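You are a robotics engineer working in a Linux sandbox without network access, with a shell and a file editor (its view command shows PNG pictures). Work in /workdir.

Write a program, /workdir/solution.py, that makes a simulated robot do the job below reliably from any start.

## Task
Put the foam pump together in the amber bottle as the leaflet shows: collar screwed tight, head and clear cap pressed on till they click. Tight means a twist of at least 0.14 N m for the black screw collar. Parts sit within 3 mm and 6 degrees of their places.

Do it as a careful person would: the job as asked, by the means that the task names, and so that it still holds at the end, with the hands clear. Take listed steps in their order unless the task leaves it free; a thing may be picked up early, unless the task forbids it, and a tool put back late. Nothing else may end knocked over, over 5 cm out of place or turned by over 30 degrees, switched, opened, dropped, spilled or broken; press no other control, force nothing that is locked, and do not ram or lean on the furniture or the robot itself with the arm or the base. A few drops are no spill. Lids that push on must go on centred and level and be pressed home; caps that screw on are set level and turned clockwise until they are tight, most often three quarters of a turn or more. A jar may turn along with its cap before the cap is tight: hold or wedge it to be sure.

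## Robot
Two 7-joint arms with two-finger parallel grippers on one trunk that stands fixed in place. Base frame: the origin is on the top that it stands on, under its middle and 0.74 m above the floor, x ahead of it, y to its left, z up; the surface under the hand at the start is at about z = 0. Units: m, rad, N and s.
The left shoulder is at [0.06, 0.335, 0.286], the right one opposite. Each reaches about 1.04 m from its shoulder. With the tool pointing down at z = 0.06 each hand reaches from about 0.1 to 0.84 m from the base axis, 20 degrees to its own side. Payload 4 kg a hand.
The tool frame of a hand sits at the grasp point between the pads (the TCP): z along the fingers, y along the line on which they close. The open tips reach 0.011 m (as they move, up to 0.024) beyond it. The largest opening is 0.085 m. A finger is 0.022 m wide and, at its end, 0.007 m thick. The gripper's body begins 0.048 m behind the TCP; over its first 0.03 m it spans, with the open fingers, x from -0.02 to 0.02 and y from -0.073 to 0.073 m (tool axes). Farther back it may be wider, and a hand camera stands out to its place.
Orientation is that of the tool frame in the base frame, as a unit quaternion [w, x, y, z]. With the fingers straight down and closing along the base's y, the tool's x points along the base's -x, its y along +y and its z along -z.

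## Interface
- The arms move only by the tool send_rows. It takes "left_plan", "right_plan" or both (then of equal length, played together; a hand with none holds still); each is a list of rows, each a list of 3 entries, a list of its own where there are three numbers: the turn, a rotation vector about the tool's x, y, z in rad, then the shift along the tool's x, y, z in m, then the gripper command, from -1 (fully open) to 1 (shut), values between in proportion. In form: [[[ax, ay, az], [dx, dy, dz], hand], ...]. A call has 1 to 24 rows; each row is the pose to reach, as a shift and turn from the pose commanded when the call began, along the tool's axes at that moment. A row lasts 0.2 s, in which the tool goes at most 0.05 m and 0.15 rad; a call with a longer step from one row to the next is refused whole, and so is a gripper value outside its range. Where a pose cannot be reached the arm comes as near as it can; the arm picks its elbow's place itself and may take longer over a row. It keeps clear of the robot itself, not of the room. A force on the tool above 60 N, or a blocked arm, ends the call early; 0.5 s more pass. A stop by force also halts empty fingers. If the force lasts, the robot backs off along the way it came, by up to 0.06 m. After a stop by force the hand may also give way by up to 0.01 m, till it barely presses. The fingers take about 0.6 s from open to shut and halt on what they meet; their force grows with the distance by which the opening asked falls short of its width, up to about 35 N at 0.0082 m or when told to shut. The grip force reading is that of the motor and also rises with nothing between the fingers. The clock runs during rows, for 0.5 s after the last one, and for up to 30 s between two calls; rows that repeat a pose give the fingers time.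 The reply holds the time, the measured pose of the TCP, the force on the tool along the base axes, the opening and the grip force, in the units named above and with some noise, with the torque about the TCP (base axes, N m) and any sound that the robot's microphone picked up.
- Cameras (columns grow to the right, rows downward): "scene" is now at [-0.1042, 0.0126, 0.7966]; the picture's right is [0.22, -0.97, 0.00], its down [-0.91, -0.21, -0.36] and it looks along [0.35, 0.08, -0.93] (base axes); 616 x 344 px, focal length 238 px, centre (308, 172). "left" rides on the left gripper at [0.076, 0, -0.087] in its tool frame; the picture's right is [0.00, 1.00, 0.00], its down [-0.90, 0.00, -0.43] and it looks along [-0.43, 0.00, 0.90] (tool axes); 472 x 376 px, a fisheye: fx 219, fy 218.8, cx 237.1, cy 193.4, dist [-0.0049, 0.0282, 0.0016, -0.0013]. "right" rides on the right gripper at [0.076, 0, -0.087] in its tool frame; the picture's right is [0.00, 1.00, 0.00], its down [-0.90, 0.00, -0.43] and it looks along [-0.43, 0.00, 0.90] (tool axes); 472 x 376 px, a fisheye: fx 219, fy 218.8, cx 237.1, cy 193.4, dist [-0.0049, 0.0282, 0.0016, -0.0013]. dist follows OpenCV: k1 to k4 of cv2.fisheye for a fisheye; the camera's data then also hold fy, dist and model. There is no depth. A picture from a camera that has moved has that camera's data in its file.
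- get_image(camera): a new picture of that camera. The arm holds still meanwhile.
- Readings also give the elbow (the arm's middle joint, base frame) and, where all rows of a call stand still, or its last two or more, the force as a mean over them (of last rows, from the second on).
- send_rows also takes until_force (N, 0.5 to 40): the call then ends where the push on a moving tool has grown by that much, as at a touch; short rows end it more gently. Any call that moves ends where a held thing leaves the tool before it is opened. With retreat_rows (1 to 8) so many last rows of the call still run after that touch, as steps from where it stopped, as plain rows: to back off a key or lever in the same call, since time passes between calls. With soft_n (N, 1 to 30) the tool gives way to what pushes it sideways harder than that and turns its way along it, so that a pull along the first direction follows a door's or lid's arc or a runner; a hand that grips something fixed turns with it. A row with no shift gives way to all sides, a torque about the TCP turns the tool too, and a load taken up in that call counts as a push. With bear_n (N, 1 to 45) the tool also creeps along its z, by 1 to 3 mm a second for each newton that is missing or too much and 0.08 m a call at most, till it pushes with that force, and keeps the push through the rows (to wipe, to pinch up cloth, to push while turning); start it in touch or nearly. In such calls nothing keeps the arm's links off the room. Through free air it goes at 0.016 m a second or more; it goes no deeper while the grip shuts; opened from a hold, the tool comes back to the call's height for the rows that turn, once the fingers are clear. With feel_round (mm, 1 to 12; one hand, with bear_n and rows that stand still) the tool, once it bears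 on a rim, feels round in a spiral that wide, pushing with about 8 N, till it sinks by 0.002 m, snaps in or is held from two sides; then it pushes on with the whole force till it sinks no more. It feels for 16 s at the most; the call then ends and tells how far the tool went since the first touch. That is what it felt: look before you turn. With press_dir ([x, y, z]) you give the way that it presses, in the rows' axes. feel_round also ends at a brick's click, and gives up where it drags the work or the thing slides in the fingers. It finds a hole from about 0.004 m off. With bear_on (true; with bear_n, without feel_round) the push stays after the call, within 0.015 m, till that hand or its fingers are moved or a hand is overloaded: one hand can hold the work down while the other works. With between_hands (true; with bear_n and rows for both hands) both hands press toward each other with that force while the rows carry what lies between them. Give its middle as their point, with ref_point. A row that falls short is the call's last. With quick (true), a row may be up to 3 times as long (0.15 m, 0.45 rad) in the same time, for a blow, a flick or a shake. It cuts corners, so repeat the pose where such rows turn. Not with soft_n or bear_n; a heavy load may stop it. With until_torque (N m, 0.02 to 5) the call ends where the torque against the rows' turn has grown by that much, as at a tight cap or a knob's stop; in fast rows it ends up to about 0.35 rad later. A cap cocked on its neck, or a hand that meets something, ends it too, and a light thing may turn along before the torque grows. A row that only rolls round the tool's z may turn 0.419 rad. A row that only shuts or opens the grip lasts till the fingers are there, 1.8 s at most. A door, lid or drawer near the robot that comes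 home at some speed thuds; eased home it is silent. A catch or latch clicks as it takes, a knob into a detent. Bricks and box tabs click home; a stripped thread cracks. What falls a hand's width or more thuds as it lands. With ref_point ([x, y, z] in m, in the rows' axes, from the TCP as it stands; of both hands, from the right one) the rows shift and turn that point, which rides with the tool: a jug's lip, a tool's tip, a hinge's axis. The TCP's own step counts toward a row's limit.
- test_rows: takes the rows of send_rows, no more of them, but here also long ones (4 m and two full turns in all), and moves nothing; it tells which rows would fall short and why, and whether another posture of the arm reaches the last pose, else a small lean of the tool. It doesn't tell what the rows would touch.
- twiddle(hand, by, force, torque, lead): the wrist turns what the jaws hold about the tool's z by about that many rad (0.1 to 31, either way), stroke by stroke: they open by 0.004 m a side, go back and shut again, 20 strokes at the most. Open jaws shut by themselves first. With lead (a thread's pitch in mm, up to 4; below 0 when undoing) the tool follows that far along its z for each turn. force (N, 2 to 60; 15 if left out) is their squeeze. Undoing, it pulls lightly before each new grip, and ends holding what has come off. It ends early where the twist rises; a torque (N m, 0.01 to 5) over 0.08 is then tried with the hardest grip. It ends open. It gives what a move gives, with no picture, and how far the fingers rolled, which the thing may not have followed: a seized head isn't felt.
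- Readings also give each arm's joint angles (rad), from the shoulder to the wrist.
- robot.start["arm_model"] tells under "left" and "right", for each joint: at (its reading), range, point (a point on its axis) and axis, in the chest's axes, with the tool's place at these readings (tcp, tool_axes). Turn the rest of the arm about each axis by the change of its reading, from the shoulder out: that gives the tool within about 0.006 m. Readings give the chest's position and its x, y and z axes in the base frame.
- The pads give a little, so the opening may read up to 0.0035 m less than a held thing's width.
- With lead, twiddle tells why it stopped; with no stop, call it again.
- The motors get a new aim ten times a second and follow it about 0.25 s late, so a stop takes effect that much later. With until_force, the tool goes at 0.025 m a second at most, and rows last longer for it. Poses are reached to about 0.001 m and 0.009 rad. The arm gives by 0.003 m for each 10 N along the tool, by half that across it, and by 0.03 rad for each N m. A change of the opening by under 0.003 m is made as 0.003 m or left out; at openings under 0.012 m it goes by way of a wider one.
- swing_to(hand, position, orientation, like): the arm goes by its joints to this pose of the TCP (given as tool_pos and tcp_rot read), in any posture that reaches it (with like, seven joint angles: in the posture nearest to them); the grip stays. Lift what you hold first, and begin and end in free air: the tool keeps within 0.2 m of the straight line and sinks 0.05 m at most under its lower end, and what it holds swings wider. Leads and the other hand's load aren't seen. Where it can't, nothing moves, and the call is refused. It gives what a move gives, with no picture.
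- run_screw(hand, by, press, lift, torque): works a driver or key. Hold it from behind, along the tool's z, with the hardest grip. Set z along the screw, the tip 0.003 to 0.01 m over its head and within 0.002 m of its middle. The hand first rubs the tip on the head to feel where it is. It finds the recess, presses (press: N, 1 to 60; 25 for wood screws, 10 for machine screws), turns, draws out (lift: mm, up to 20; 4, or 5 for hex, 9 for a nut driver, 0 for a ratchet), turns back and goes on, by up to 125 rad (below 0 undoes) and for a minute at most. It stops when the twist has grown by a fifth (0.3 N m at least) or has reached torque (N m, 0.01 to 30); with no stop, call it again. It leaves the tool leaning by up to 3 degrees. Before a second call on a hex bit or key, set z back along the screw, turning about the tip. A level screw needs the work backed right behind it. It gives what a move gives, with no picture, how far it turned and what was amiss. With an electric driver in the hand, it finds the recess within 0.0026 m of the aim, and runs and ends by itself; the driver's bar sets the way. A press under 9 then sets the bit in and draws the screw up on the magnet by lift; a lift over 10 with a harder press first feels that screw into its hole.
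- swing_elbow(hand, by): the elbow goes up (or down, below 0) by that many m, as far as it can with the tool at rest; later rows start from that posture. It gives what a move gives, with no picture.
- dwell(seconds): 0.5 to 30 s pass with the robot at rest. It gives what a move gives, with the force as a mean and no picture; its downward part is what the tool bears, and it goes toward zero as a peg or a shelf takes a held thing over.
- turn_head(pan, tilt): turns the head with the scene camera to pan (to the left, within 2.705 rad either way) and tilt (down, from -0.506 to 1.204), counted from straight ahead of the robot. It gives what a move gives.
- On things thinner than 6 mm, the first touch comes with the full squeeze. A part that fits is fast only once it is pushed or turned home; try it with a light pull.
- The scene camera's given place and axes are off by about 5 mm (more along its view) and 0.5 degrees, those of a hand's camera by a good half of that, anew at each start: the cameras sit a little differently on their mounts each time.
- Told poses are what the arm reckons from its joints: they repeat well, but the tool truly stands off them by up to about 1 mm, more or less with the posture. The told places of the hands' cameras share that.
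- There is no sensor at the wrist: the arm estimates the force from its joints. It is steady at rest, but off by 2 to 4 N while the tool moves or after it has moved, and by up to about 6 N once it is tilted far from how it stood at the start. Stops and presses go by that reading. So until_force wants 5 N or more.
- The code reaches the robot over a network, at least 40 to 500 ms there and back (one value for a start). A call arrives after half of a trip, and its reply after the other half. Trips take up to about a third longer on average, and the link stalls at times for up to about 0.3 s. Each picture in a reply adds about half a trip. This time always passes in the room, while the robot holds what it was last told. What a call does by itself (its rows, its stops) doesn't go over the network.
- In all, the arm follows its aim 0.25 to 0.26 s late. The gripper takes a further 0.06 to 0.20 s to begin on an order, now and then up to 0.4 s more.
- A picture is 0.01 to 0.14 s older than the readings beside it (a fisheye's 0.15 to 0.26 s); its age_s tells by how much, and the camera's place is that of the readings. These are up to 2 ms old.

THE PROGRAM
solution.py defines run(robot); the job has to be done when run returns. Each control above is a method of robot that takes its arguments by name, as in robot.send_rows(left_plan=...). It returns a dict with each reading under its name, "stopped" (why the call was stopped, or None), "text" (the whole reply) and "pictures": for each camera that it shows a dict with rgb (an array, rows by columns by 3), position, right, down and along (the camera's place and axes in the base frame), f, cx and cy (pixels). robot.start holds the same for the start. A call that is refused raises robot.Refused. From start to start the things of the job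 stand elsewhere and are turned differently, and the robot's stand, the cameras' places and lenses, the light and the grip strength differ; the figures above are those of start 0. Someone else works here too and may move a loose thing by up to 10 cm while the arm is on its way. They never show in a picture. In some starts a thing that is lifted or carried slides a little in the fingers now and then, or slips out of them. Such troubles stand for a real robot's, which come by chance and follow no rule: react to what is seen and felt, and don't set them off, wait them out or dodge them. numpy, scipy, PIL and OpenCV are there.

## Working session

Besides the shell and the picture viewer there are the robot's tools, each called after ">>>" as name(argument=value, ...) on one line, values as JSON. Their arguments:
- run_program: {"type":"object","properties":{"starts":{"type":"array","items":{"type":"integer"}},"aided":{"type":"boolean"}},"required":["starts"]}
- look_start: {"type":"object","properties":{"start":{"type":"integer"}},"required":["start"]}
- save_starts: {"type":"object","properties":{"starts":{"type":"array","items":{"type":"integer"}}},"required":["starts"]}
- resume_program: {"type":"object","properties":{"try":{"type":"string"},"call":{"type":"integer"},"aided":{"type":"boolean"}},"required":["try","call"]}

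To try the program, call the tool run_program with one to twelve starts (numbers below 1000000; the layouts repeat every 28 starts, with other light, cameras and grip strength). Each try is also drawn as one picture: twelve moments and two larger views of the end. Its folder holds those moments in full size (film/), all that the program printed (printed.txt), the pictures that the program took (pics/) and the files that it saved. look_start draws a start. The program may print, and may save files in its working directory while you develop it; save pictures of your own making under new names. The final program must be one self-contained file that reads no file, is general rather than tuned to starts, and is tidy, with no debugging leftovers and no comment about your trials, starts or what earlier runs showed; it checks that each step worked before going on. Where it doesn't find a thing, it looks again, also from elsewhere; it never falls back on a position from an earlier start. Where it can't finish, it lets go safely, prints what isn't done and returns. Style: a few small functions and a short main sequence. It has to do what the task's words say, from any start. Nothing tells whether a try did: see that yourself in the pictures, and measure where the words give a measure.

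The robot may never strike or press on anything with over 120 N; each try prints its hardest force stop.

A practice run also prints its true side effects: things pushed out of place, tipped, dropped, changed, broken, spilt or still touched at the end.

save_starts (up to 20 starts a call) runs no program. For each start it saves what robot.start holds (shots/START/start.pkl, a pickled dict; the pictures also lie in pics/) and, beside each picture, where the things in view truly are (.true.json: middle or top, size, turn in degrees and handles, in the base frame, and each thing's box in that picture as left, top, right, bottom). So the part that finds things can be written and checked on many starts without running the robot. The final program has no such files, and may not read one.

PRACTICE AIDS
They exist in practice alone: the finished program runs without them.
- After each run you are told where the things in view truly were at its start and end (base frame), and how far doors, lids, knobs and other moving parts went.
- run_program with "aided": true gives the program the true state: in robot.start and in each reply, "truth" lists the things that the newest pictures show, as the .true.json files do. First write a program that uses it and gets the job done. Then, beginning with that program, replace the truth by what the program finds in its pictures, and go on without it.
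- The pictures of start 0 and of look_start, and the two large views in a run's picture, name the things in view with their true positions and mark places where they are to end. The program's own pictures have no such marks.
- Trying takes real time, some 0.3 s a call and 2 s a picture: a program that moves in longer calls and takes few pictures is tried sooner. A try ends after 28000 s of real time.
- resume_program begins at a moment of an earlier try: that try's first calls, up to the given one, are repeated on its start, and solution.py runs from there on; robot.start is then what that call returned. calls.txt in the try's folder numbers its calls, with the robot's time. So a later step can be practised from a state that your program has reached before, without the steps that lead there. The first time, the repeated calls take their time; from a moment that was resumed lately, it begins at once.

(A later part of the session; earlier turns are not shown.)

```bash
cd /workdir; cat src/a_geom.py src/b_arm.py
```

```text
"""Put the foam pump together in the amber bottle.

Every part is found in the pictures by fitting its shape, taken with a grasp that both its present
place and the bottle allow, felt into its seat and checked there before the next one is fetched.
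"""
import itertools
from contextlib import suppress
from dataclasses import dataclass, replace

import cv2
import numpy as np
from scipy.spatial.distance import cdist
from scipy.spatial.transform import Rotation

MM = 0.001
X, Y, Z = np.eye(3)
TOOL_DOWN = np.diag([-1.0, 1, -1, 1])
inv, norm = np.linalg.inv, np.linalg.norm
random = np.random.default_rng(0)


class Trouble(Exception):
    """A step did not go as planned."""


def require(condition, complaint):
    if not condition:
        raise Trouble(complaint)


# ---------------------------------------------------------------- poses and solids

def unit(v):
    return v / norm(v, axis=-1, keepdims=True)


def around(count):
    return np.arange(count) * 2 * np.pi / count


def heading(angle):
    return np.stack([np.cos(angle), np.sin(angle), 0 * angle], -1)


def pose(position=(0, 0, 0), axes=np.eye(3)):
    out = np.zeros(np.broadcast_shapes(np.shape(position)[:-1], np.shape(axes)[:-2]) + (4, 4))
    out[..., :3, :3], out[..., :3, 3], out[..., 3, 3] = axes, position, 1
    return out


def spin(axis, angle):
    cross, angle = np.cross(np.eye(3), axis), np.asarray(angle, float)[..., None, None]
    return np.eye(3) + np.sin(angle) * cross + (1 - np.cos(angle)) * (cross @ cross)


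def turn(axis, angle):
    return pose(axes=spin(axis, angle))


def lifted(frame, height):
    return pose(np.multiply.outer(height, Z)) @ frame


def carry(frame, points):
    """Points, or balls (x, y, z, radius), taken out of a frame or of a stack of frames."""
    xyz = points[:, :3] @ np.swapaxes(frame[..., :3, :3], -1, -2) + frame[..., None, :3, 3]
    return np.concatenate([xyz, np.broadcast_to(points[:, 3:], xyz.shape[:-1] + (points.shape[1] - 3,))], -1)


def rod(start, end, radius):
    along = np.subtract(end, start, dtype=float)
    side = unit(np.cross(along, X if abs(along[0]) < 0.9 * norm(along) else Y))
    axes = np.column_stack([np.cross(side, unit(along)), side, unit(along)])
    return pose(start + along / 2, axes), np.array([radius, np.inf, norm(along) / 2])


def block(frame, size):
    return frame, np.array(size) / 2


def lathed(*sections, at=(0, 0)):
    """Rods on one upright axis from (bottom, top, diameter) in millimetres."""
    return [rod(MM * np.r_[at, low], MM * np.r_[at, high], MM * width / 2) for low, high, width in sections]


def moved(frame, solids):
    return [(frame @ own, half) for own, half in solids]


def distance(points, solids):
    """Signed distance from each point to the nearest of the solids."""
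    flat, best = np.ascontiguousarray(points.reshape(-1, 3).T), np.ones(points.shape[:-1]).ravel()
    for frame, half in solids:
        x, y, z = np.abs(frame[:3, :3].T @ flat - (frame[:3, 3] @ frame[:3, :3])[:, None])
        x, y, z = (np.sqrt(x * x + y * y) - half[0], -1.0, z - half[2]) if np.isinf(half[1]) else (x - half[0], y - half[1], z - half[2])
        outside = np.sqrt(np.maximum(x, 0) ** 2 + np.maximum(y, 0) ** 2 + np.maximum(z, 0) ** 2)
        best = np.minimum(best, np.where(outside > 0, outside, np.maximum(np.maximum(x, y), z)))
    return best.reshape(points.shape[:-1])


def first_hit(origin, rays, solids):
    """How far each ray runs before it meets one of the solids."""
    best = np.full(len(rays), 9.0)
    for frame, half in solids:
        start, way = (origin - frame[:3, 3]) @ frame[:3, :3], rays @ frame[:3, :3] + 1e-9
        middle, spread = -start / way, np.abs(half / way)
        if np.isinf(half[1]):
            across = (way[:, :2] ** 2).sum(1, keepdims=True)
            middle[:, :2] = -way[:, :2] @ start[:2, None] / across
            square = middle[:, :1] ** 2 - (start[:2] @ start[:2] - half[0] ** 2) / across
            spread[:, :2] = np.sign(square) * np.sqrt(np.abs(square))
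        near, far = (middle - spread).max(1), (middle + spread).min(1)
        best = np.where((near < far) & (near > 0), np.minimum(best, near), best)
    return best


def gap(balls, solids):
    return (distance(balls[..., :3], solids) - balls[..., 3]).min(-1)


def apart(balls, others):
    a, b = balls[..., :3], others[..., :3]
    square = (a * a).sum(-1)[..., None] + (b * b).sum(-1)[..., None, :] - 2 * a @ np.swapaxes(b, -1, -2)
    return (np.sqrt(np.abs(square)) - balls[..., 3:] - others[..., None, :, 3]).min((-1, -2))


def nearby(solids, point, reach):
    return [solid for solid in solids if distance(point, [solid]) < reach]


def balls_of(solids):
    """A chain of balls along each rod, wide enough to cover it."""
    chains = [carry(frame, np.array([[0, 0, z, half[0]] for z in np.linspace(-half[2], half[2], 2 + int(half[2] / 0.01))]))
              for frame, half in solids]
    return np.vstack(chains + [np.zeros((0, 4))])


# ---------------------------------------------------------------- the robot

OPEN = 0.085
TOUCH = 6.0
CAMERA_PLACE = np.array([0.076, 0, -0.087])
JOINT_WEIGHTS = np.array([1, 1.3, 1, 1, 0.7, 0.8, 0.3])
TABLE = [block(pose([0, 0, -0.5]), [4, 4, 1])]
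MAST = [rod([0, 0, 0], [0, 0, 0.09], 0.052), block(pose([-0.018, 0, 0.095]), [0.182, 0.056, 0.022]),
        rod([-0.02, 0, 0.1], [-0.16, 0, 0.75], 0.028), rod([-0.12, 0, 0.66], [-0.12, 0, 0.95], 0.13),
        block(pose([-0.6, 0, 0.5]), [1, 0.02, 1])]      # no arm reaches round behind it
ARM_BASES = [rod([0.06, y, 0], [0.06, y, 0.24], 0.06) for y in (-0.335, 0.335)]      # with the room the robot leaves round them


def tip_reach(width):
    """How far the finger tips stand beyond the tool point at this opening."""
    return np.sqrt(0.057 ** 2 - (width / 2 - 0.005) ** 2) - 0.0325


def hand_balls(width):
    tip, face, share = tip_reach(width), width / 2, width / OPEN
    root, knuckle = np.array([face + 0.021, tip - 0.052]), np.array([0.051 + 0.012 * share, -0.068 - 0.02 * share])
    side = [(x, face + 0.007, tip - z, 0.007) for x in (-0.005, 0.005) for z in (0.012, 0.022, 0.032)]
    side += [(x, face + 0.0035, tip - 0.0035, 0.004) for x in (-0.008, 0.008)]
    side += [(x, face + 0.012, tip - 0.045, 0.012) for x in (-0.006, 0.006)]
    side += [(x, *(root + s * (knuckle - root)), 0.013) for x in (-0.007, 0.007) for s in (0, 0.5, 1)]
    side += [(x, face / 2 + 0.013, -0.042 - 0.012 * share, 0.011) for x in (-0.008, 0.008)]
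    side += [(0, 0.02, -0.069, 0.021), (0, 0.012, -0.098, 0.032), (0.058, 0.026, -0.158, 0.027)]
    body = [(0, 0, -z, 0.041) for z in (0.12, 0.16, 0.2)] + [(0.082, 0, -0.103, 0.022), (-0.042, 0, -0.107, 0.025)]
    return np.vstack([side, np.multiply(side, [1, -1, 1, 1]), body])


def fingers(width):
    """The finger ends as blocks."""
    return [block(pose([0, side * (width + thick) / 2, tip_reach(width) - back - 0.0185]), [0.022, thick, 0.037])
            for side in (-1, 1) for thick, back in ((0.007, 0), (0.014, 0.006))]


def hand_points(width):
    """The hand's balls together with the sharp borders of its pads."""
    tip, face = tip_reach(width), width / 2
    pad = [(x, face + y, tip, 0) for x in np.linspace(-0.011, 0.011, 5) for y in (0, 0.007)]
    pad += [(x, face, tip - z, 0) for x in (-0.011, 0.011) for z in np.linspace(0.004, 0.028, 7)]
    return np.vstack([hand_balls(width), pad, np.multiply(pad, [1, -1, 1, 1])])


class Chain:
    """Kinematics of one arm, for many postures at once."""

    def __init__(self, start, side):
        model = start["arm_model"][side]
        frame, self.points, self.axes = pose(start["chest position"]), [], []
        for point, axis, angle in zip(np.array(model["point"]), unit(np.array(model["axis"])), model["at"]):
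            self.points.append(carry(frame, point[None])[0])
            self.axes.append(frame[:3, :3] @ axis)
            frame = frame @ pose(point) @ turn(axis, -angle) @ pose(-point)
        self.tool = frame @ pose(model["tcp"], Rotation.from_matrix(np.transpose(model["tool_axes"])).as_matrix())
        self.low, self.high = np.transpose(model["range"])

    def forward(self, q):
        """Tool poses, joint places and joint axes."""
        axes, origin, joints, pivots = np.eye(3)[None], np.zeros((len(q), 3)), [], []
        for point, axis, angle in zip(self.points, self.axes, q.T):
            joints.append(axes @ point + origin)
            axes = axes @ spin(axis, angle)
            pivots.append(axes @ axis)
            origin = joints[-1] - axes @ point
        return pose(origin, axes) @ self.tool, np.stack(joints, 1), np.stack(pivots, 1)

    def follow(self, q, target):
        """Bring each posture to the tool pose; also tell which of them get there."""
        for _ in range(5):
            tool, joints, pivots = self.forward(q)
            twist = Rotation.from_matrix(target[:3, :3] @ np.swapaxes(tool[:, :3, :3], 1, 2)).as_rotvec()
            miss = np.hstack([target[:3, 3] - tool[:, :3, 3], 0.3 * twist])
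            if np.abs(miss).max() < 1e-4:
                break
            rates = np.concatenate([np.cross(pivots, tool[:, None, :3, 3] - joints), 0.3 * pivots], 2)
            step = rates @ np.linalg.solve(np.swapaxes(rates, 1, 2) @ rates + 1e-5 * np.eye(6), miss[..., None])
            q = q + np.clip(step[..., 0], -0.4, 0.4)
        return q, norm(miss, axis=1) < 5e-4

    def slack(self, q):
        return np.minimum(q - self.low, self.high - q).min(-1)

    def within(self, q):
        return np.clip(q, self.low + 0.2, self.high - 0.2)

    def postures(self, target):
        """Postures that put the tool at the pose, with the elbow swung out in steps."""
        shoulder = self.points[1]
        upper, fore, hand = np.diff([shoulder[2], self.points[3][2], self.points[5][2], self.tool[2, 3]])
        wrist = target[:3, 3] - hand * target[:3, 2] - shoulder
        cosine = (wrist @ wrist - upper ** 2 - fore ** 2) / (2 * upper * fore)
        if not -0.86 < cosine < 0.99:
            return np.zeros((0, 7))
        bend, line = np.arccos(cosine), unit(wrist)
        lean = np.arctan2(fore * np.sin(bend), upper + fore * cosine)
        hinge = spin(line, np.linspace(-1.35, 1.35, 13)) @ unit(np.cross(Z, line))
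        along = np.cos(lean) * line + np.sin(lean) * np.cross(line, hinge)
        first = np.stack([np.cross(hinge, along), hinge, along], 2)
        last = np.swapaxes(first @ spin(Y, bend), 1, 2) @ target[:3, :3] @ self.tool[:3, :3].T
        ends = [(e, e * [1, -1, 1] + [np.pi, 0, np.pi]) for e in map(euler_angles, (first, last))]
        q = np.vstack([np.column_stack([a, np.full(len(a), bend), b]) for a, b in itertools.product(*ends)])
        q, there = self.follow(q * np.sign(np.sum(self.axes, 1)), target)
        q = (q + np.pi) % (2 * np.pi) - np.pi
        return q[there & (self.slack(q) > 0.12)]


def euler_angles(axes):
    """Turns about z, y and z that give these axes."""
    return np.column_stack([np.arctan2(axes[:, 1, 2], axes[:, 0, 2]), np.arccos(np.clip(axes[:, 2, 2], -1, 1)),
                            np.arctan2(axes[:, 2, 1], -axes[:, 2, 0])])


def link_balls(tool, joints):
    """Balls along the upper arm (the first ten, from the shoulder on), the forearm and the wrist."""
    links = [(joints[:, 1], joints[:, 3], np.linspace(0, 1, 10)), (joints[:, 3], joints[:, 5], np.linspace(0.14, 1, 7)),
             (joints[:, 5], tool[:, :3, 3], (0.12, 0.24))]
    centres = np.stack([a + s * (b - a) for a, b, steps in links for s in steps], 1)
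    radii = MM * np.array([60, 52, 49, 48, 48, 48, 48, 50, 54, 60, 51, 47, 44, 43, 44, 48, 51, 47, 43])
    return np.dstack([centres, np.broadcast_to(radii, centres.shape[:2])])


def route(chain, start, goal, clearance, margin, rounds=60):
    """Postures to pass between two postures, from two random trees that grow until they meet."""
    ends = np.array([start, goal])
    room = clearance(ends) - 0.002

    def free_share(a, b, count):
        q = np.linspace(a, b, count + 1)[1:].reshape(-1, 7)
        need = np.minimum(margin, (room + 0.03 * norm(q[:, None, :6] - ends[:, :6], axis=2)).min(1))
        return np.cumprod((clearance(q) >= need).reshape(count, -1), 0).mean(0)

    def joined(a, b):
        return all(free_share(a, b, 1 + int(np.abs(b - a).max() / step))[0] == 1 for step in (0.3, 0.04))

    trees, tried = [[[start]], [[goal]]], np.zeros((1, 1))
    for _ in range(rounds):
        tips = [np.array([path[-1] for path in tree]) for tree in trees]
        tried = np.pad(tried, [(0, len(own) - size) for own, size in zip(tips, tried.shape)])
        spans = cdist(*(own * JOINT_WEIGHTS for own in tips)) + tried
        for i, j in zip(*np.unravel_index(np.argsort(spans, None)[:6], spans.shape)):
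            tried[i] += 0.1
            tried[:, j] += 0.1
            if joined(tips[0][i], tips[1][j]):
                path, short = trees[0][i] + trees[1][j][::-1], [0]
                while short[-1] < len(path) - 1:
                    short.append(next(k for k in range(len(path) - 1, 0, -1) if k == short[-1] + 1 or joined(path[short[-1]], path[k])))
                return [path[k] for k in short[1:]]
        for tree, own, others in zip(trees, tips, tips[::-1]):
            aims = np.vstack([random.choice(own, 12), random.choice(others, 12)]) + 0.8 * random.standard_normal((24, 7))
            nearest = cdist(aims * JOINT_WEIGHTS, own * JOINT_WEIGHTS).argmin(1)
            steps = 0.7 * unit(chain.within(aims) - own[nearest])
            shares = free_share(own[nearest], chain.within(own[nearest] + steps), 10)
            tree += [tree[i] + [own[i] + share * (chain.within(own[i] + step) - own[i])]
                     for i, step, share in zip(nearest, steps, shares) if share > 0.25]
    return None


class Arm:
    """One arm: its readings, the pose it was last told and its basic moves."""

    def __init__(self, robot, side, clues):
        self.robot, self.side, self.chain, self.clues = robot, side, Chain(robot.start, side), clues
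        self.part, self.grasp, self.opening, self.clicked = None, None, OPEN, False
        self.shunned = []      # postures to which no way was found
        self.read(robot.start)

    def read(self, reply, aim=None):
        self.q = np.array(reply[self.side + "_joint angles"])
        axes = Rotation.from_quat(np.roll(reply[self.side + "_tcp_rot"], -1)).as_matrix()
        self.tool = pose(reply[self.side + "_tool_pos"], axes)
        self.width, self.force = reply[self.side + "_grip_width"], np.array(reply[self.side + "_contact_force"])
        self.aim = self.tool if aim is None else aim
        self.reply, self.clicked = reply, self.clicked or "snap" in str(reply.get("heard"))
        if self.part and not self.holding():
            self.clues[self.part], self.part = self.tool[:3, 3], None
            raise Trouble("it slipped out of the fingers")

    def holding(self):
        return self.reply[self.side + "_grasp_force"] > 1.5 and self.width > self.opening

    def balls(self, loaded=True):
        tool, joints, _ = self.chain.forward(self.q[None])
        return np.vstack([link_balls(tool, joints)[0], carry(self.tool, self.hand(loaded))])

    def hand(self, loaded=True):
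        load = moved(inv(self.grasp.tool), self.part.solids) if self.part and loaded else []
        return np.vstack([hand_balls(self.width), balls_of(load)])

    def clearance(self, q, solids, other, hand):
        """Least distance in each posture to the things and to the robot itself; a sagging elbow counts as lack of room."""
        tool, joints, _ = self.chain.forward(q)
        links, hands = link_balls(tool, joints), carry(tool, hand)
        outer = np.concatenate([links[:, 10:], hands], 1)
        line = unit(joints[:, 5] - joints[:, 1])
        upright = (unit(np.cross(line, joints[:, 3] - joints[:, 1])) * unit(np.cross(line, Z))).sum(1)
        return np.min([gap(links[:, 2:], MAST) - 0.012, gap(outer, ARM_BASES), apart(outer[:, 5:], links[:, :4]) - 0.032,
                       apart(np.concatenate([links, hands], 1), other) - 0.017, gap(links[:, 2:], solids), gap(hands, solids + MAST),
                       0.3 * (upright - 0.15), 0.7 - tool[:, 2, 3]], 0)

    def swing(self, q, halvings=3):
        """Go by the joints, in halves where the tool would stray far from the straight line; tell whether that worked."""
        tools = self.chain.forward(np.linspace(self.q, q, 15))[0]
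        line = tools[:, :3, 3]
        if norm(line - np.linspace(line[0], line[-1], 15), axis=1).max() < 0.1 and line[:, 2].min() > line[[0, -1], 2].min() - 0.03:
            quaternion = np.roll(Rotation.from_matrix(tools[-1, :3, :3]).as_quat(), 1)
            with suppress(self.robot.Refused):
                reply = self.robot.swing_to(hand=self.side, position=line[-1].tolist(), orientation=quaternion.tolist(), like=q.tolist())
                self.read(reply, None if reply["stopped"] else tools[-1])
                require(not reply["stopped"], f"the {self.side} arm was stopped: {reply['stopped']}")
                return np.abs(self.q - q).max() < 0.15
        return halvings > 0 and self.swing((self.q + q) / 2, halvings - 1) and self.swing(q, halvings - 1)

    def move(self, target, step=0.02, touch=None):
        """Go straight to a pose; with touch, only until the push has grown by so much. Tell whether it got there."""
        start, change = self.aim, inv(self.aim) @ target
        twist, way = Rotation.from_matrix(change[:3, :3]).as_rotvec(), change[:3, 3]
        count = int(np.clip(max(norm(way) / step, norm(twist) / 0.1) + 1, 1, 24))
        grip = float(np.clip(1 - 2 * self.opening / OPEN, -1, 1))
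        rows = [[(twist * s).tolist(), (way * s).tolist(), grip] for s in np.arange(1, count + 1) / count]
        reply = self.robot.send_rows(**{self.side + "_plan": rows}, **({"until_force": touch} if touch else {}))
        self.read(reply, target)
        if reply["stopped"]:
            share = np.clip((inv(start) @ self.tool)[:3, 3] @ way / (way @ way + 1e-12), 0, 1)
            self.aim = start @ pose(share * way, Rotation.from_rotvec(share * twist).as_matrix())
        if norm(self.aim[:3, 3] - self.tool[:3, 3]) > 0.0035 + norm(self.force) / 1500:
            self.aim = self.tool
        return self.aim is target

    def ease(self, target):
        """Go slowly to a pose unless something is in the way; a single stop may be only the force reading's drift."""
        return self.move(target, 0.004, TOUCH) or self.move(target, 0.004, TOUCH)

    def grip(self, opening):
        self.opening = float(np.clip(opening, 0, OPEN))
        self.move(self.aim)
```

```bash
cd /workdir; cat src/c_parts.py src/e_plan.py src/f_bench.py
```

```text
# ---------------------------------------------------------------- the things of the job

@dataclass(eq=False)
class Band:
    """A stretch of an axis in a part that may be gripped, the width there and by how much less the fingers are closed."""
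    low: float
    high: float
    width: float
    squeeze: float
    frame: np.ndarray         # has that axis as its z
    azimuths: list            # round it, if not all will do


@dataclass(eq=False)
class Thing:
    """Shape and handling data; a thing's frame is at its foot, with z up as it sits in the bottle."""
    name: str
    colour: str
    solids: list
    holes: list = ()          # mouths of its bores, which show as edges
    bands: list = ()
    seat: float = 0.0         # height of its foot when it rests in its place
    proud: float = 0.0        # how far above its seat it stands before it is screwed or pressed home
    drop: float = 0.0         # how far above its seat it may be let go
    rest: float = 90.0        # tilt of its axis in degrees when it lies on its side

    def __post_init__(self):
        sizes = [np.where(np.isinf(half), half[0], half) for _, half in self.solids]
        self.height, self.size = top_of(self.solids), np.max(sizes)
        self.middle = np.average([frame[:3, 3] for frame, _ in self.solids], 0, np.prod(sizes, 1))
        self.skin = np.vstack([carry(frame, skin_of(half)) for frame, half in self.solids])


def skin_of(half):
    """Points all over a rod's side, or a block's corners."""
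    if np.isfinite(half[1]):
        return np.array(list(itertools.product((-1, 1), repeat=3))) * half
    return np.vstack([heading(around(16)) * half[0] + z * Z for z in np.linspace(-half[2], half[2], 2 + int(half[2] / 0.005))])


def top_of(solids):
    return max(frame[2, 3] + half[2] for frame, half in solids if frame[2, 2] > 0.5)


def band(low, high, width, squeeze=3, frame=np.eye(4), azimuths=()):
    return Band(MM * low, MM * high, MM * width, MM * squeeze, frame, np.radians(azimuths))


def mouths(*rows, at=(0, 0)):
    return lathed(*[(height - 0.01, height + 0.01, width) for height, width in rows], at=at)


SPOUT = block(pose([0.0095, 0, 0.0243]), [0.018, 0.01, 0.008])
OVER_SPOUT = band(19, 29, 30.5, 9, pose(0.0033 * X), [side + turned for side in (90, -90) for turned in range(-30, 31, 10)])
END_TO_END = band(-8, 8, 30, 4, pose(0.015 * Z) @ turn(X, np.pi / 2), [0, 180])
WALL = band(7, 10, 10, 1.7, azimuths=range(0, 360, 30))      # the finger inside the ring wedges in a harder or a skewed grip
BOTTLE = Thing("amber bottle", "amber", lathed((0, 85, 55.5), (96.5, 113, 40)))
SEAL = Thing("neck seal", "red", lathed((0, 6, 34), (6, 9, 40)), mouths((9, 28.5)), [WALL], 0.107, drop=0.002)
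BARREL = Thing("pump barrel", "white", lathed((0, 54, 5.5), (54, 80.5, 16), (80.5, 118, 28), (106, 109.3, 39)), mouths((118, 23)),
               [band(106, 109.5, 39, 5), band(109.5, 118, 28.5), band(88, 106, 28)], 0.010, drop=0.012, rest=81)
SPRING = Thing("pump spring", "glitter", lathed((0, 52, 10)), [], [band(20, 52, 10)], 0.066, drop=0.022)
PISTON = Thing("teal piston", "teal", lathed((0, 13, 22), (13, 52, 12.8)), mouths((52, 10.5)), [band(14, 52, 13.5), band(2, 13, 22)], 0.108, rest=96)
COLLAR = Thing("black screw collar", "black", lathed((0, 27.5, 47.3), (27.5, 32, 43), (32, 37, 22)), mouths((37, 14.3)),
               [band(4, 27, 46.7, 7)], 0.101, proud=0.0065)
GAUZE = Thing("yellow gauze insert", "yellow", lathed((0, 20, 9)), mouths((0, 6.2), (20, 6.2)), [band(0, 20, 9)], 0.150, drop=0.003)
HEAD = Thing("white pump head", "white", lathed((0, 14, 20.7), (14, 30, 24)) + [SPOUT], mouths((0, 15)),
             [band(14, 30, 24), band(0, 14, 20.5), OVER_SPOUT, END_TO_END], 0.146, proud=0.005)
CAP = Thing("clear dust cap", "clear", lathed((0, 53, 47)), [], [band(20, 53, 46.3)], 0.1295, proud=0.001)
SHOULDER = lathed((85, 96.5, 50))
PARTS = [SEAL, BARREL, SPRING, PISTON, COLLAR, GAUZE, HEAD, CAP]

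STATIONS = {SEAL: (-105, -40, 21), SPRING: (-35, -40, 9), GAUZE: (35, -40, 21), HEAD: (105, -40, 9),
            PISTON: (-105, 40, 9), COLLAR: (-35, 40, 9), CAP: (35, 40, 9), BARREL: (105, 40, 13)}
PEGS = {SEAL: [(9, 21, 32), (21, 26.5, 25)], SPRING: [(9, 27, 22)], GAUZE: [(9, 27, 19.5)], HEAD: [(9, 18, 11.5)],
        PISTON: [(9, 17, 8)], COLLAR: [(9, 17, 25)], CAP: [(9, 16, 35.5)], BARREL: [(9, 93, 32)]}
BOARD = Thing("pump drying board", "wood", [block(pose([0, 0, 0.0045]), [0.28, 0.15, 0.009])]
              + [solid for part, peg in PEGS.items() for solid in lathed(*peg, at=STATIONS[part][:2])])
LEAFLET = Thing("leaflet", "paper", [block(pose([0, -0.095, 0]) @ turn(X, -0.51) @ pose([0, 0.001, 0.152]), [0.421, 0.002, 0.304])])
EASEL = [(frame, half + 0.015) for frame, half in      # the leaflet on its prop, with room to spare
         LEAFLET.solids + [block(pose([0, 0.03, 0.06]), [0.42, 0.13, 0.12]), block(pose([0, 0.04, 0.1]), [0.42, 0.075, 0.2])]]
TOP = Thing("table", "table", [block(pose([0, 0, -0.02]), [0.8, 1.22, 0.04])])
PADS = Thing("open finger pads", "mixed", [block(pose([0, side * y, -0.008]), [0.0217, thick, 0.037])
                                           for side in (-1, 1) for y, thick in ((0.04325, 0.0015), (0.0465, 0.005))])

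# Ranges of red over green, blue over green and brightness, as logarithms and counted from the table's.
COLOURS = {"table": [(-0.02, 0.02), (-0.03, 0.03), (-0.6, 0.4)], "wood": [(0.13, 0.21), (-0.35, -0.17), (-0.6, 0.35)],
           "paper": [(0.06, 0.13), (-0.1, -0.03), (0.05, 0.7)], "white": [(0.055, 0.1), (-0.08, -0.02), (-0.3, 0.7)],
           "amber": [(0.27, 0.6), (-0.6, -0.05), (-1.2, -0.2)], "red": [(0.5, 1.2), (-0.5, -0.1), (-0.8, 0.4)],
           "teal": [(-1.0, -0.15), (-0.2, 0.1), (-1.3, 0.2)], "black": [(-0.05, 0.2), (-0.2, 0.1), (-3, -0.7)],
           "yellow": [(0.12, 0.45), (-1.5, -0.42), (-1.0, 0.6)], "clear": [(-0.07, -0.025), (0.045, 0.12), (-0.6, 0.5)]}


def lowest(part, axes):
    """Height of a part's lowest point over its frame's origin when it is turned like that."""
    ups = [(axes @ frame[:3, 2:], half) for frame, half in part.solids]
    return np.min([up[..., 2, 1] - np.abs(up[..., 2, 0]) * half[2] - np.sqrt(np.abs(1 - up[..., 2, 0] ** 2)) * half[0] for up, half in ups], 0)


def lying(part):
    """A part's pose when it rests on its side at the origin with its top toward x."""
    frame = turn(Y, np.radians(part.rest))
    return pose(-frame[:3, 2] * part.height / 2 * [1, 1, 0] - lowest(part, (frame @ turn(Z, np.pi / 2))[:3, :3]) * Z) @ frame


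# ---------------------------------------------------------------- planning grasps

@dataclass
class Grasp:
    tool: np.ndarray          # the tool's pose in the part's frame
    band: Band
    opening: float
    cost: float


def holds(band, tilt):
    """Tool poses at this tilt from a part's axis that hold the band, and what each lacks of a perfect hold."""
    heights = [band.low + 0.0102] if band is WALL else np.arange(band.low - 0.006, band.high + 0.008, 0.002)
    backs = np.arange(0, 0.011, 0.002) * np.sign(np.sin(tilt)) if abs(np.sin(tilt)) > 0.1 else [0]
    tools = pose([(-back, 0.0146 * (band is WALL), height) for back in backs for height in heights])
    tools = tools @ turn(Y, -tilt) @ TOOL_DOWN @ pose([0, 0, 0.01 - tip_reach(band.width)])
    x, _, z = np.moveaxis(carry(inv(tools), np.outer(np.linspace(band.low, band.high, 15), Z)), -1, 0)
    behind = tip_reach(band.width) - z
    inside = np.min([0.011 - np.abs(x), behind, 0.037 - behind], 0)
    depth, length = inside.max(-1), (inside > 0).mean(-1) * (band.high - band.low)
    lack = 2 * np.maximum(0, 1 - depth / 0.008) + np.maximum(0, 1 - length / 0.014) + np.maximum(0, 3 - length / 0.002)
    good = (depth > 0.0025) & (length > min(0.005, 0.8 * (band.high - band.low)))
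    return tools[good], lack[good]


def release_height(part, width, tools, below, room=1.5 * MM):
    """How far above its seat the part has to be let go for the fingers to clear what is below."""
    hand = np.vstack([hand_points(width), hand_points(width + 0.008)])
    heights = np.r_[np.arange(0, part.drop + MM / 2, MM), np.inf]
    clear = [gap(carry(lifted(tools, part.seat + part.proud + h), hand), below) > room - 2.5 * MM * (part is SEAL) for h in heights[:-1]]
    return heights[np.argmax(clear + [np.full(np.shape(clear[0]), True)], 0)]


def approach(tool):
    return pose(0.05 * unit(Z - tool[..., :3, 2])) @ tool


def best_grasp(part, band, place, options, costs, solids):
    """The cheapest of some like tool poses, if any fits, counting also how narrowly the hand gets there."""
    own = [] if band is WALL else moved(place, part.solids)
    wider = [(frame, half) for frame, half in own if half[0] > band.width / 2 + MM or np.isfinite(half[1]) and not len(band.azimuths)]
    tools, least = place @ options, (0.5 if band is WALL else 1.2) * MM
    shut = gap(carry(tools, hand_points(band.width)), solids + wider)
    order = np.argsort(costs + 100 * np.maximum(0, 0.005 - shut) + 100 * (shut < least))[:4]
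    order, found = order[shut[order] > least], []
    for play in ((0.005,) if band is WALL else (0.009, 0.006, 0.004)) if len(order) else ():
        opening = band.width + 2 * play
        way = np.linspace(tools[order], approach(tools[order]), 5)
        room = np.minimum(gap(carry(way, hand_points(opening)), solids + own).min(0), shut[order])
        total = costs[order] + 100 * np.maximum(0, 0.005 - room) + 20 * np.maximum(0, 0.012 - room) + 40 * (0.009 - play)
        found += [Grasp(options[i], band, opening, cost) for i, cost, fits in zip(order, total, room > least) if fits]
        if room[0] > 0.005:
            break
    return sorted(found, key=lambda grasp: grasp.cost)[:1]


def grasps(part, place, solids, below=None):
    """Grasps of a part where it lies, cheapest first; with below, only such as can also put it into the bottle."""
    solids = nearby(solids + MAST + ARM_BASES, place[:3, 3], 0.3)
    kinds, found, drops = [], [], {}
    for band in part.bands:
        for tilt in [0] if band is WALL else np.radians(np.arange(-165, 181, 15)):
            tools, lack = holds(band, tilt)
            azimuths = band.azimuths if len(band.azimuths) else np.arctan2(place[2, 1], place[2, 0]) + around(24)
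            for frame in band.frame @ turn(Z, azimuths) if len(tools) else []:
                up = (place @ frame @ tools[0])[2, :3]
                if up[2] < 0.01 and abs(up[1]) < 0.45:
                    awkward = 0.8 * (1 + up[2]) + 0.25 * abs(tilt) + 1.5 * max(0, -up[0]) + 2 * abs(up[1])
                    kinds.append((band, tilt, frame @ tools, lack + awkward))
    for band, tilt, options, costs in sorted(kinds, key=lambda kind: kind[3].min()):
        found.sort(key=lambda grasp: -grasp.cost)
        while found and found[-1].cost < costs.min() + 0.3:
            yield found.pop()
        if (band, tilt) not in drops:
            drops[band, tilt] = 0 if below is None else release_height(part, band.width, options, below)
        costs = costs + 30 * drops[band, tilt]
        if costs.min() < np.inf:
            found += best_grasp(part, band, place, options[costs < np.inf], costs[costs < np.inf], solids)
    yield from sorted(found, key=lambda grasp: grasp.cost)


# ---------------------------------------------------------------- the two arms in the room

def best_of(options, count):
    """The cheapest of the first few options that exist; an option begins with its cost."""
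    return min(itertools.islice(filter(None, options), count), key=lambda option: option[0], default=None)


class Bench:
    """The arms, what is known of the room and the things, and moves that keep clear of them."""

    def __init__(self, robot):
        self.clues = {}       # where parts were when they got lost
        self.robot, self.arms = robot, [Arm(robot, side, self.clues) for side in ("left", "right")]
        self.room, self.table = list(TABLE), None
        self.places, self.parking = {}, {}
        self.fitted = {}      # the parts in the bottle, with the heights of their feet

    def other(self, arm):
        return self.arms[arm is self.arms[0]]

    def holder(self):
        return next((arm for arm in self.arms if arm.part), None)

    def whereabouts(self, thing):
        """The point of the table over which a thing was last known to be."""
        point = middle_of(thing, self.places[thing]) if thing in self.places else self.clues.get(thing, self.station(thing)[:3, 3])
        return point * [1, 1, 0]

    def station(self, part):
        return self.places[BOARD] @ pose(MM * np.array(STATIONS[part]))

    def on_bottle(self, part):
        return part in self.fitted or not self.holder() and norm(self.whereabouts(part) - self.whereabouts(BOTTLE)) < 0.035

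    def clicked(self):
        return any(arm.clicked for arm in self.arms)

    def stack(self):
        """The bottle and the parts put in so far, in the bottle's frame."""
        return BOTTLE.solids + SHOULDER + [solid for part, height in self.fitted.items() for solid in moved(pose(height * Z), part.solids)]

    def things(self, *without):
        shapes = {BOTTLE: self.stack(), LEAFLET: EASEL}
        return [solid for thing, place in self.places.items() if thing not in without for solid in moved(place, shapes.get(thing, thing.solids))]

    def solids(self, *without):
        return self.room + self.things(*without)

    def reach(self, arm, tools, solids, other=None):
        """Cost and posture for the first of some tool poses, such that the rest follow from it by short moves."""
        first = q = arm.chain.postures(tools[0])
        if not len(first):
            return None
        other = self.parked_balls(self.other(arm)) if other is None else other
        bulk, room, slack = np.array([ball for ball in hand_balls(0.05) if ball[3] > 0.02]), np.ones(len(q)), np.ones(len(q))
        for tool in tools:
            q, there = arm.chain.follow(q, tool)
            room = np.minimum(room, np.where(there, arm.clearance(q, solids, other, bulk), -1))
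            slack = np.minimum(slack, arm.chain.slack(q))
            good = (room > 0.003) & (slack > 0.04)
            first, q, room, slack = first[good], q[good], room[good], slack[good]
            if not len(q):
                return None
        travel = norm((first - arm.q) * JOINT_WEIGHTS, axis=1)
        detour = np.maximum(0, -arm.clearance((first + arm.q) / 2, solids, other, bulk))
        cost = 0.12 * travel + 5 * detour + 25 * np.maximum(0, 0.04 - room) + 3 * np.maximum(0, 0.3 - slack) + 2 * np.maximum(0, 0.4 - np.abs(q[:, 5]))
        cost += sum(np.maximum(0, 2 - norm((first - posture) * JOINT_WEIGHTS, axis=1)) for posture in arm.shunned)
        return cost.min(), first[cost.argmin()]

    def clearance(self, arm):
        solids, other, hand = self.solids(), self.other(arm).balls(), arm.hand()
        return lambda q: arm.clearance(q, solids, other, hand)

    def way(self, arm, q, margins=(0.025, 0.018, 0.012, 0.008), rounds=60):
        return next(filter(None, (route(arm.chain, arm.q, q, self.clearance(arm), margin, rounds) for margin in margins)), [])

    def go(self, arm, q):
        """Swing an arm to a posture by a free way, found anew where the arm leaves the planned one."""
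        target = arm.chain.forward(q[None])[0][0]
        for attempt in range(4):
            if attempt:
                side = arm.chain.within(arm.q + 0.25 * random.standard_normal((40, 7)))
                all(map(arm.swing, self.way(arm, side[self.clearance(arm)(side).argmax()], rounds=10)))
            all(map(arm.swing, self.way(arm, q)))
            if np.abs(arm.tool - target).max() < 0.02:
                return
        arm.shunned.append(q)
        raise Trouble(f"no free way for the {arm.side} arm")

    def furnish(self, table):
        """Take the room from the table's outline: an edge far from the arms' bases stands at a wall with a shelf."""
        self.table, (frame, half) = block(table, [0.8, 1.22, 1]), (table, TOP.solids[0][1])
        for axis, sign in itertools.product((0, 1), (1, -1)):
            out = sign * frame[:3, axis]
            edge, facing = frame[:3, 3] @ out + half[axis], turn(Z, np.arctan2(out[1], out[0]))
            self.room.append(block(facing @ pose([edge + 0.95, 0, 0]), [1, 6, 6]))
            if min(edge - base[:3, 3] @ out for base, _ in ARM_BASES) > 0.15:
                fixtures = block(facing @ pose([edge + 0.5, 0, 0]), [1, 6, 6]), block(facing @ pose([edge + 0.3, 0, 1.645]), [1, 6, 2])
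                self.room += [solid for solid in fixtures if min(gap(arm.balls(), [solid]) for arm in self.arms) > -0.025]
        for arm in self.arms:
            for joint in (1, 2) if distance(arm.chain.points[3], self.room) < 0.08 else ():      # it can't straighten up to change sides
                (arm.chain.high if arm.q[joint] < 0 else arm.chain.low)[joint] = 0

    def choose_parking(self, arm):
        """A roomy, compact posture above the things and away from the work, and easy to get to from the way the arm stands."""
        work, clearance = (self.places[BOARD][:3, 3] + self.places[BOTTLE][:3, 3]) / 2, self.clearance(arm)

        def merit(changes):
            q = arm.chain.within(arm.q + changes)
            tool, joints, _ = arm.chain.forward(q)
            points = np.concatenate([link_balls(tool, joints)[:, 4:, :3], tool[:, None, :3, 3]], 1)
            span, heights = norm(points[..., :2] - arm.chain.points[0][:2], axis=2).max(1), points[..., 2]
            excess = np.maximum(0, [span - 0.42, 0.38 - heights.min(1), heights.max(1) - 0.8, heights[:, -1] - 0.6]).sum(0)
            away = np.minimum(distance(points, [rod(work, work + 0.6 * Z, 0)]), 0.6)
            return away.mean(1) + away.min(1) + 10 * np.minimum(clearance(q), 0.05) - 5 * excess - 0.05 * norm(changes, axis=1)
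        options = (arm.chain.within(arm.q + climb(merit, np.array([0.9, 0.5, 0.8, 0.5, 0.5, 0.5, 0.5]), 10, 450)) for _ in range(10))
        self.parking[arm] = next((q for q in options if self.way(arm, q, [0.02], 10)), arm.q)

    def parked_balls(self, arm):
        tool, joints, _ = arm.chain.forward(self.parking[arm][None])
        return np.vstack([link_balls(tool, joints)[0], carry(tool[0], hand_balls(OPEN))])

    def parked(self, arm):
        return np.abs(arm.q - self.parking[arm]).max() < 0.2

    def park(self, arm):
        if not self.parked(arm):
            self.go(arm, self.parking[arm])

    def send(self, arm, q):
        """Bring one arm to a posture with the other out of its way."""
        self.park(self.other(arm))
        self.go(arm, q)

    def plan_look(self, point, span, leans, arms, dislike, other=None):
        """Cost, arm and posture for a clear sight of a point; dislike puts a cost on the direction that it is seen from."""
        solids, screens = self.solids(), [solid for solid in self.things() if norm((solid[0][:3, 3] - point)[:2]) > 0.02]

        def option(arm):
            frame = turn(Z, random.uniform(0, 7)) @ turn(Y, random.uniform(*leans)) @ turn(Z, random.uniform(0, 7))
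            eye = point + span * frame[:3, 2]
            tool = pose(eye) @ frame @ TOOL_DOWN @ turn(Y, 0.15) @ pose(-CAMERA_PLACE)
            hand, sight = carry(tool, arm.hand()), [rod(eye, point + 0.05 * frame[:3, 2], 0.01)]
            clear = first_hit(eye, -frame[None, :3, 2], screens + MAST + ARM_BASES)[0] > span - 0.04 and gap(hand, solids + MAST + ARM_BASES) > 0.025
            found = clear and (other is None or min(apart(hand, other) - 0.03, gap(other, sight)) > 0) and self.reach(arm, [tool], solids, other)
            if found and gap(link_balls(*arm.chain.forward(found[1][None])[:2])[0], sight) > 0:
                return found[0] + dislike(frame[:3, 2]) + 0.5 * (not self.parked(self.other(arm))), arm, found[1]
        return best_of((option(arm) for _ in range(200) for arm in arms), 16)

    def plan_pick(self, arm, part, grasp):
        tool = self.places[part] @ grasp.tool
        return self.reach(arm, [approach(tool), tool, lifted(tool, self.lift(part))], self.solids(part))

    def lift(self, part):
        """How far a part has to rise to come free of what it stands on or in."""
        balls, heights = carry(self.places[part], balls_of(part.solids)), np.arange(0.04, 0.14, 0.01)
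        free = gap(carry(pose(np.outer(heights, Z)), balls), self.solids(part)) > 0.005
        return heights[np.argmax(free)]

    def plan_put(self, arm, part, grasp, count=24):
        """Cost, posture and the part's pose at its seat."""
        solids, hand = self.solids(part, BOTTLE), hand_balls(grasp.band.width + 0.008)
        rise = self.hover_height(part)

        def option(yaw):
            seat = lifted(self.places[BOTTLE], part.seat) @ turn(Z, yaw)
            tools = lifted(seat @ grasp.tool, np.array([rise, 0.0, 0.05]))
            found = gap(carry(tools, hand), solids + MAST + ARM_BASES).min() > 0.008 and self.reach(arm, tools, solids)
            return found and (*found, seat)
        return best_of(map(option, around(24)[np.arange(24) * 7 % 24]), count)

    def hover_height(self, part):
        """How far above its seat a part is well clear of the bottle and what sticks out of it."""
        return top_of(self.stack()) + 0.025 - part.seat

    def plan_direct(self, part):
        """Cost, arm, grasp and posture for taking a part so that it can go straight into the bottle."""
        puts = {}

        def option(grasp, arm):
            pick, key = self.plan_pick(arm, part, grasp), (arm, *np.round(grasp.tool[2, :3], 2))
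            if pick and key not in puts:
                puts[key] = self.plan_put(arm, part, grasp, 3)
            return pick and puts[key] and (grasp.cost + pick[0] + puts[key][0], arm, grasp, pick[1])
        choices = grasps(part, self.places[part], self.solids(part), self.stack())
        return best_of((option(grasp, arm) for grasp in choices for arm in self.arms), 8)

    def free_spots(self, arm, part):
        """Free places on the table, best first: roomy, near the bottle and in easy reach, above all of this arm."""
        grid = np.stack(np.meshgrid(np.arange(0.1, 0.6, 0.025), np.arange(-0.6, 0.5, 0.025), [0.012]), -1).reshape(-1, 3)
        things = self.solids(part)[1:] + MAST + ARM_BASES
        room = np.minimum(distance(grid[:, None] + np.outer([0, 0.08], Z), things).min(1), -distance(grid, [self.table]))
        spans = np.array([norm((grid - own.chain.points[0])[:, :2], axis=1) for own in (arm, self.other(arm))])
        cost = 20 * np.maximum(0, 0.11 - room) + norm(grid - self.places[BOTTLE][:3, 3], axis=1)
        cost += [10, 1] @ np.maximum(0, np.abs(spans - 0.46) - 0.17) + random.uniform(0, 0.1, len(grid))
        order = np.argsort(cost)
        return grid[order[room[order] > 0.05]][:5] * [1, 1, 0]

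    def plan_set_down(self, arm, part, grasp, standing):
        """Cost, posture and the part's pose for setting it on the table, on its foot or else on its side."""
        solids = self.solids(part)
        hand = np.vstack([hand_points(grasp.band.width), hand_points(grasp.band.width + 0.012)])

        def option(spot, yaw):
            place = pose(spot) @ turn(Z, yaw) @ rest
            tools = lifted(place @ grasp.tool, np.array([0.05, 0.001]))
            clear = gap(carry(tools, hand), solids + MAST + ARM_BASES).min() > 0.5 * MM
            found = clear and self.reach(arm, tools, solids)
            return found and (*found, place)
        rest = np.eye(4) if standing else lying(part) @ turn(Z, -np.arctan2(grasp.tool[1, 2], grasp.tool[0, 2]))
        if (rest @ grasp.tool)[2, 2] < -0.2:
            return best_of(itertools.starmap(option, itertools.product(self.free_spots(arm, part), around(12))), 6)

    def plan_shift(self, part, standing):
        """Cost, arm, grasp and posture for taking a part so that it can be set down in a better way."""
        puts = {}

        def option(grasp, arm):
            pick, key = self.plan_pick(arm, part, grasp), (arm, *np.round(grasp.tool[2], 3))
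            if pick and key not in puts:
                puts[key] = self.plan_set_down(arm, part, grasp, standing)
            return pick and puts[key] and (grasp.cost + pick[0] + puts[key][0], arm, grasp, pick[1])
        choices = grasps(part, self.places[part], self.solids(part))
        return best_of((option(grasp, arm) for grasp in choices for arm in self.arms), 4)

    def plan_above(self, arm, height, other=None, count=12):
        """Cost, arm, posture and tool pose for working straight down on the bottle's axis."""
        solids = self.solids(BOTTLE)

        def option(yaw):
            tool = lifted(self.places[BOTTLE], height) @ turn(Z, yaw) @ TOOL_DOWN
            found = self.reach(arm, lifted(tool, np.array([0.04, -0.01])), solids, other)
            return found and (found[0], arm, found[1], tool)
        return best_of(map(option, around(12)[np.arange(12) * 5 % 12]), count)

    def plan_hold(self, height):
        """Cost, arm, posture and tool pose for holding the bottle from the side so that the other arm can work above it."""
        solids = self.solids(BOTTLE)

        def option(arm, yaw, tilt):
            tool = lifted(self.places[BOTTLE], 0.036) @ turn(Z, yaw) @ turn(Y, tilt) @ TOOL_DOWN @ pose([0, 0, -0.006])
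            way = np.array([approach(tool), tool])
            found = gap(carry(way, hand_balls(OPEN)), solids + MAST + ARM_BASES).min() > 0.004 and self.reach(arm, way, solids)
            return found and (found[0] + 3 * (1.4 - tilt), arm, found[1], tool)

        def shared(cost, arm, q, tool):
            tools, joints, _ = arm.chain.forward(arm.chain.follow(q[None], tool)[0])
            above = self.plan_above(self.other(arm), height, link_balls(tools, joints)[0], 4)
            return above and (cost + above[0], arm, q, tool)
        options = filter(None, itertools.starmap(option, itertools.product(self.arms, around(36), (1.4, 1.25))))
        return best_of(itertools.starmap(shared, sorted(options, key=lambda option: option[0])), 6)
```

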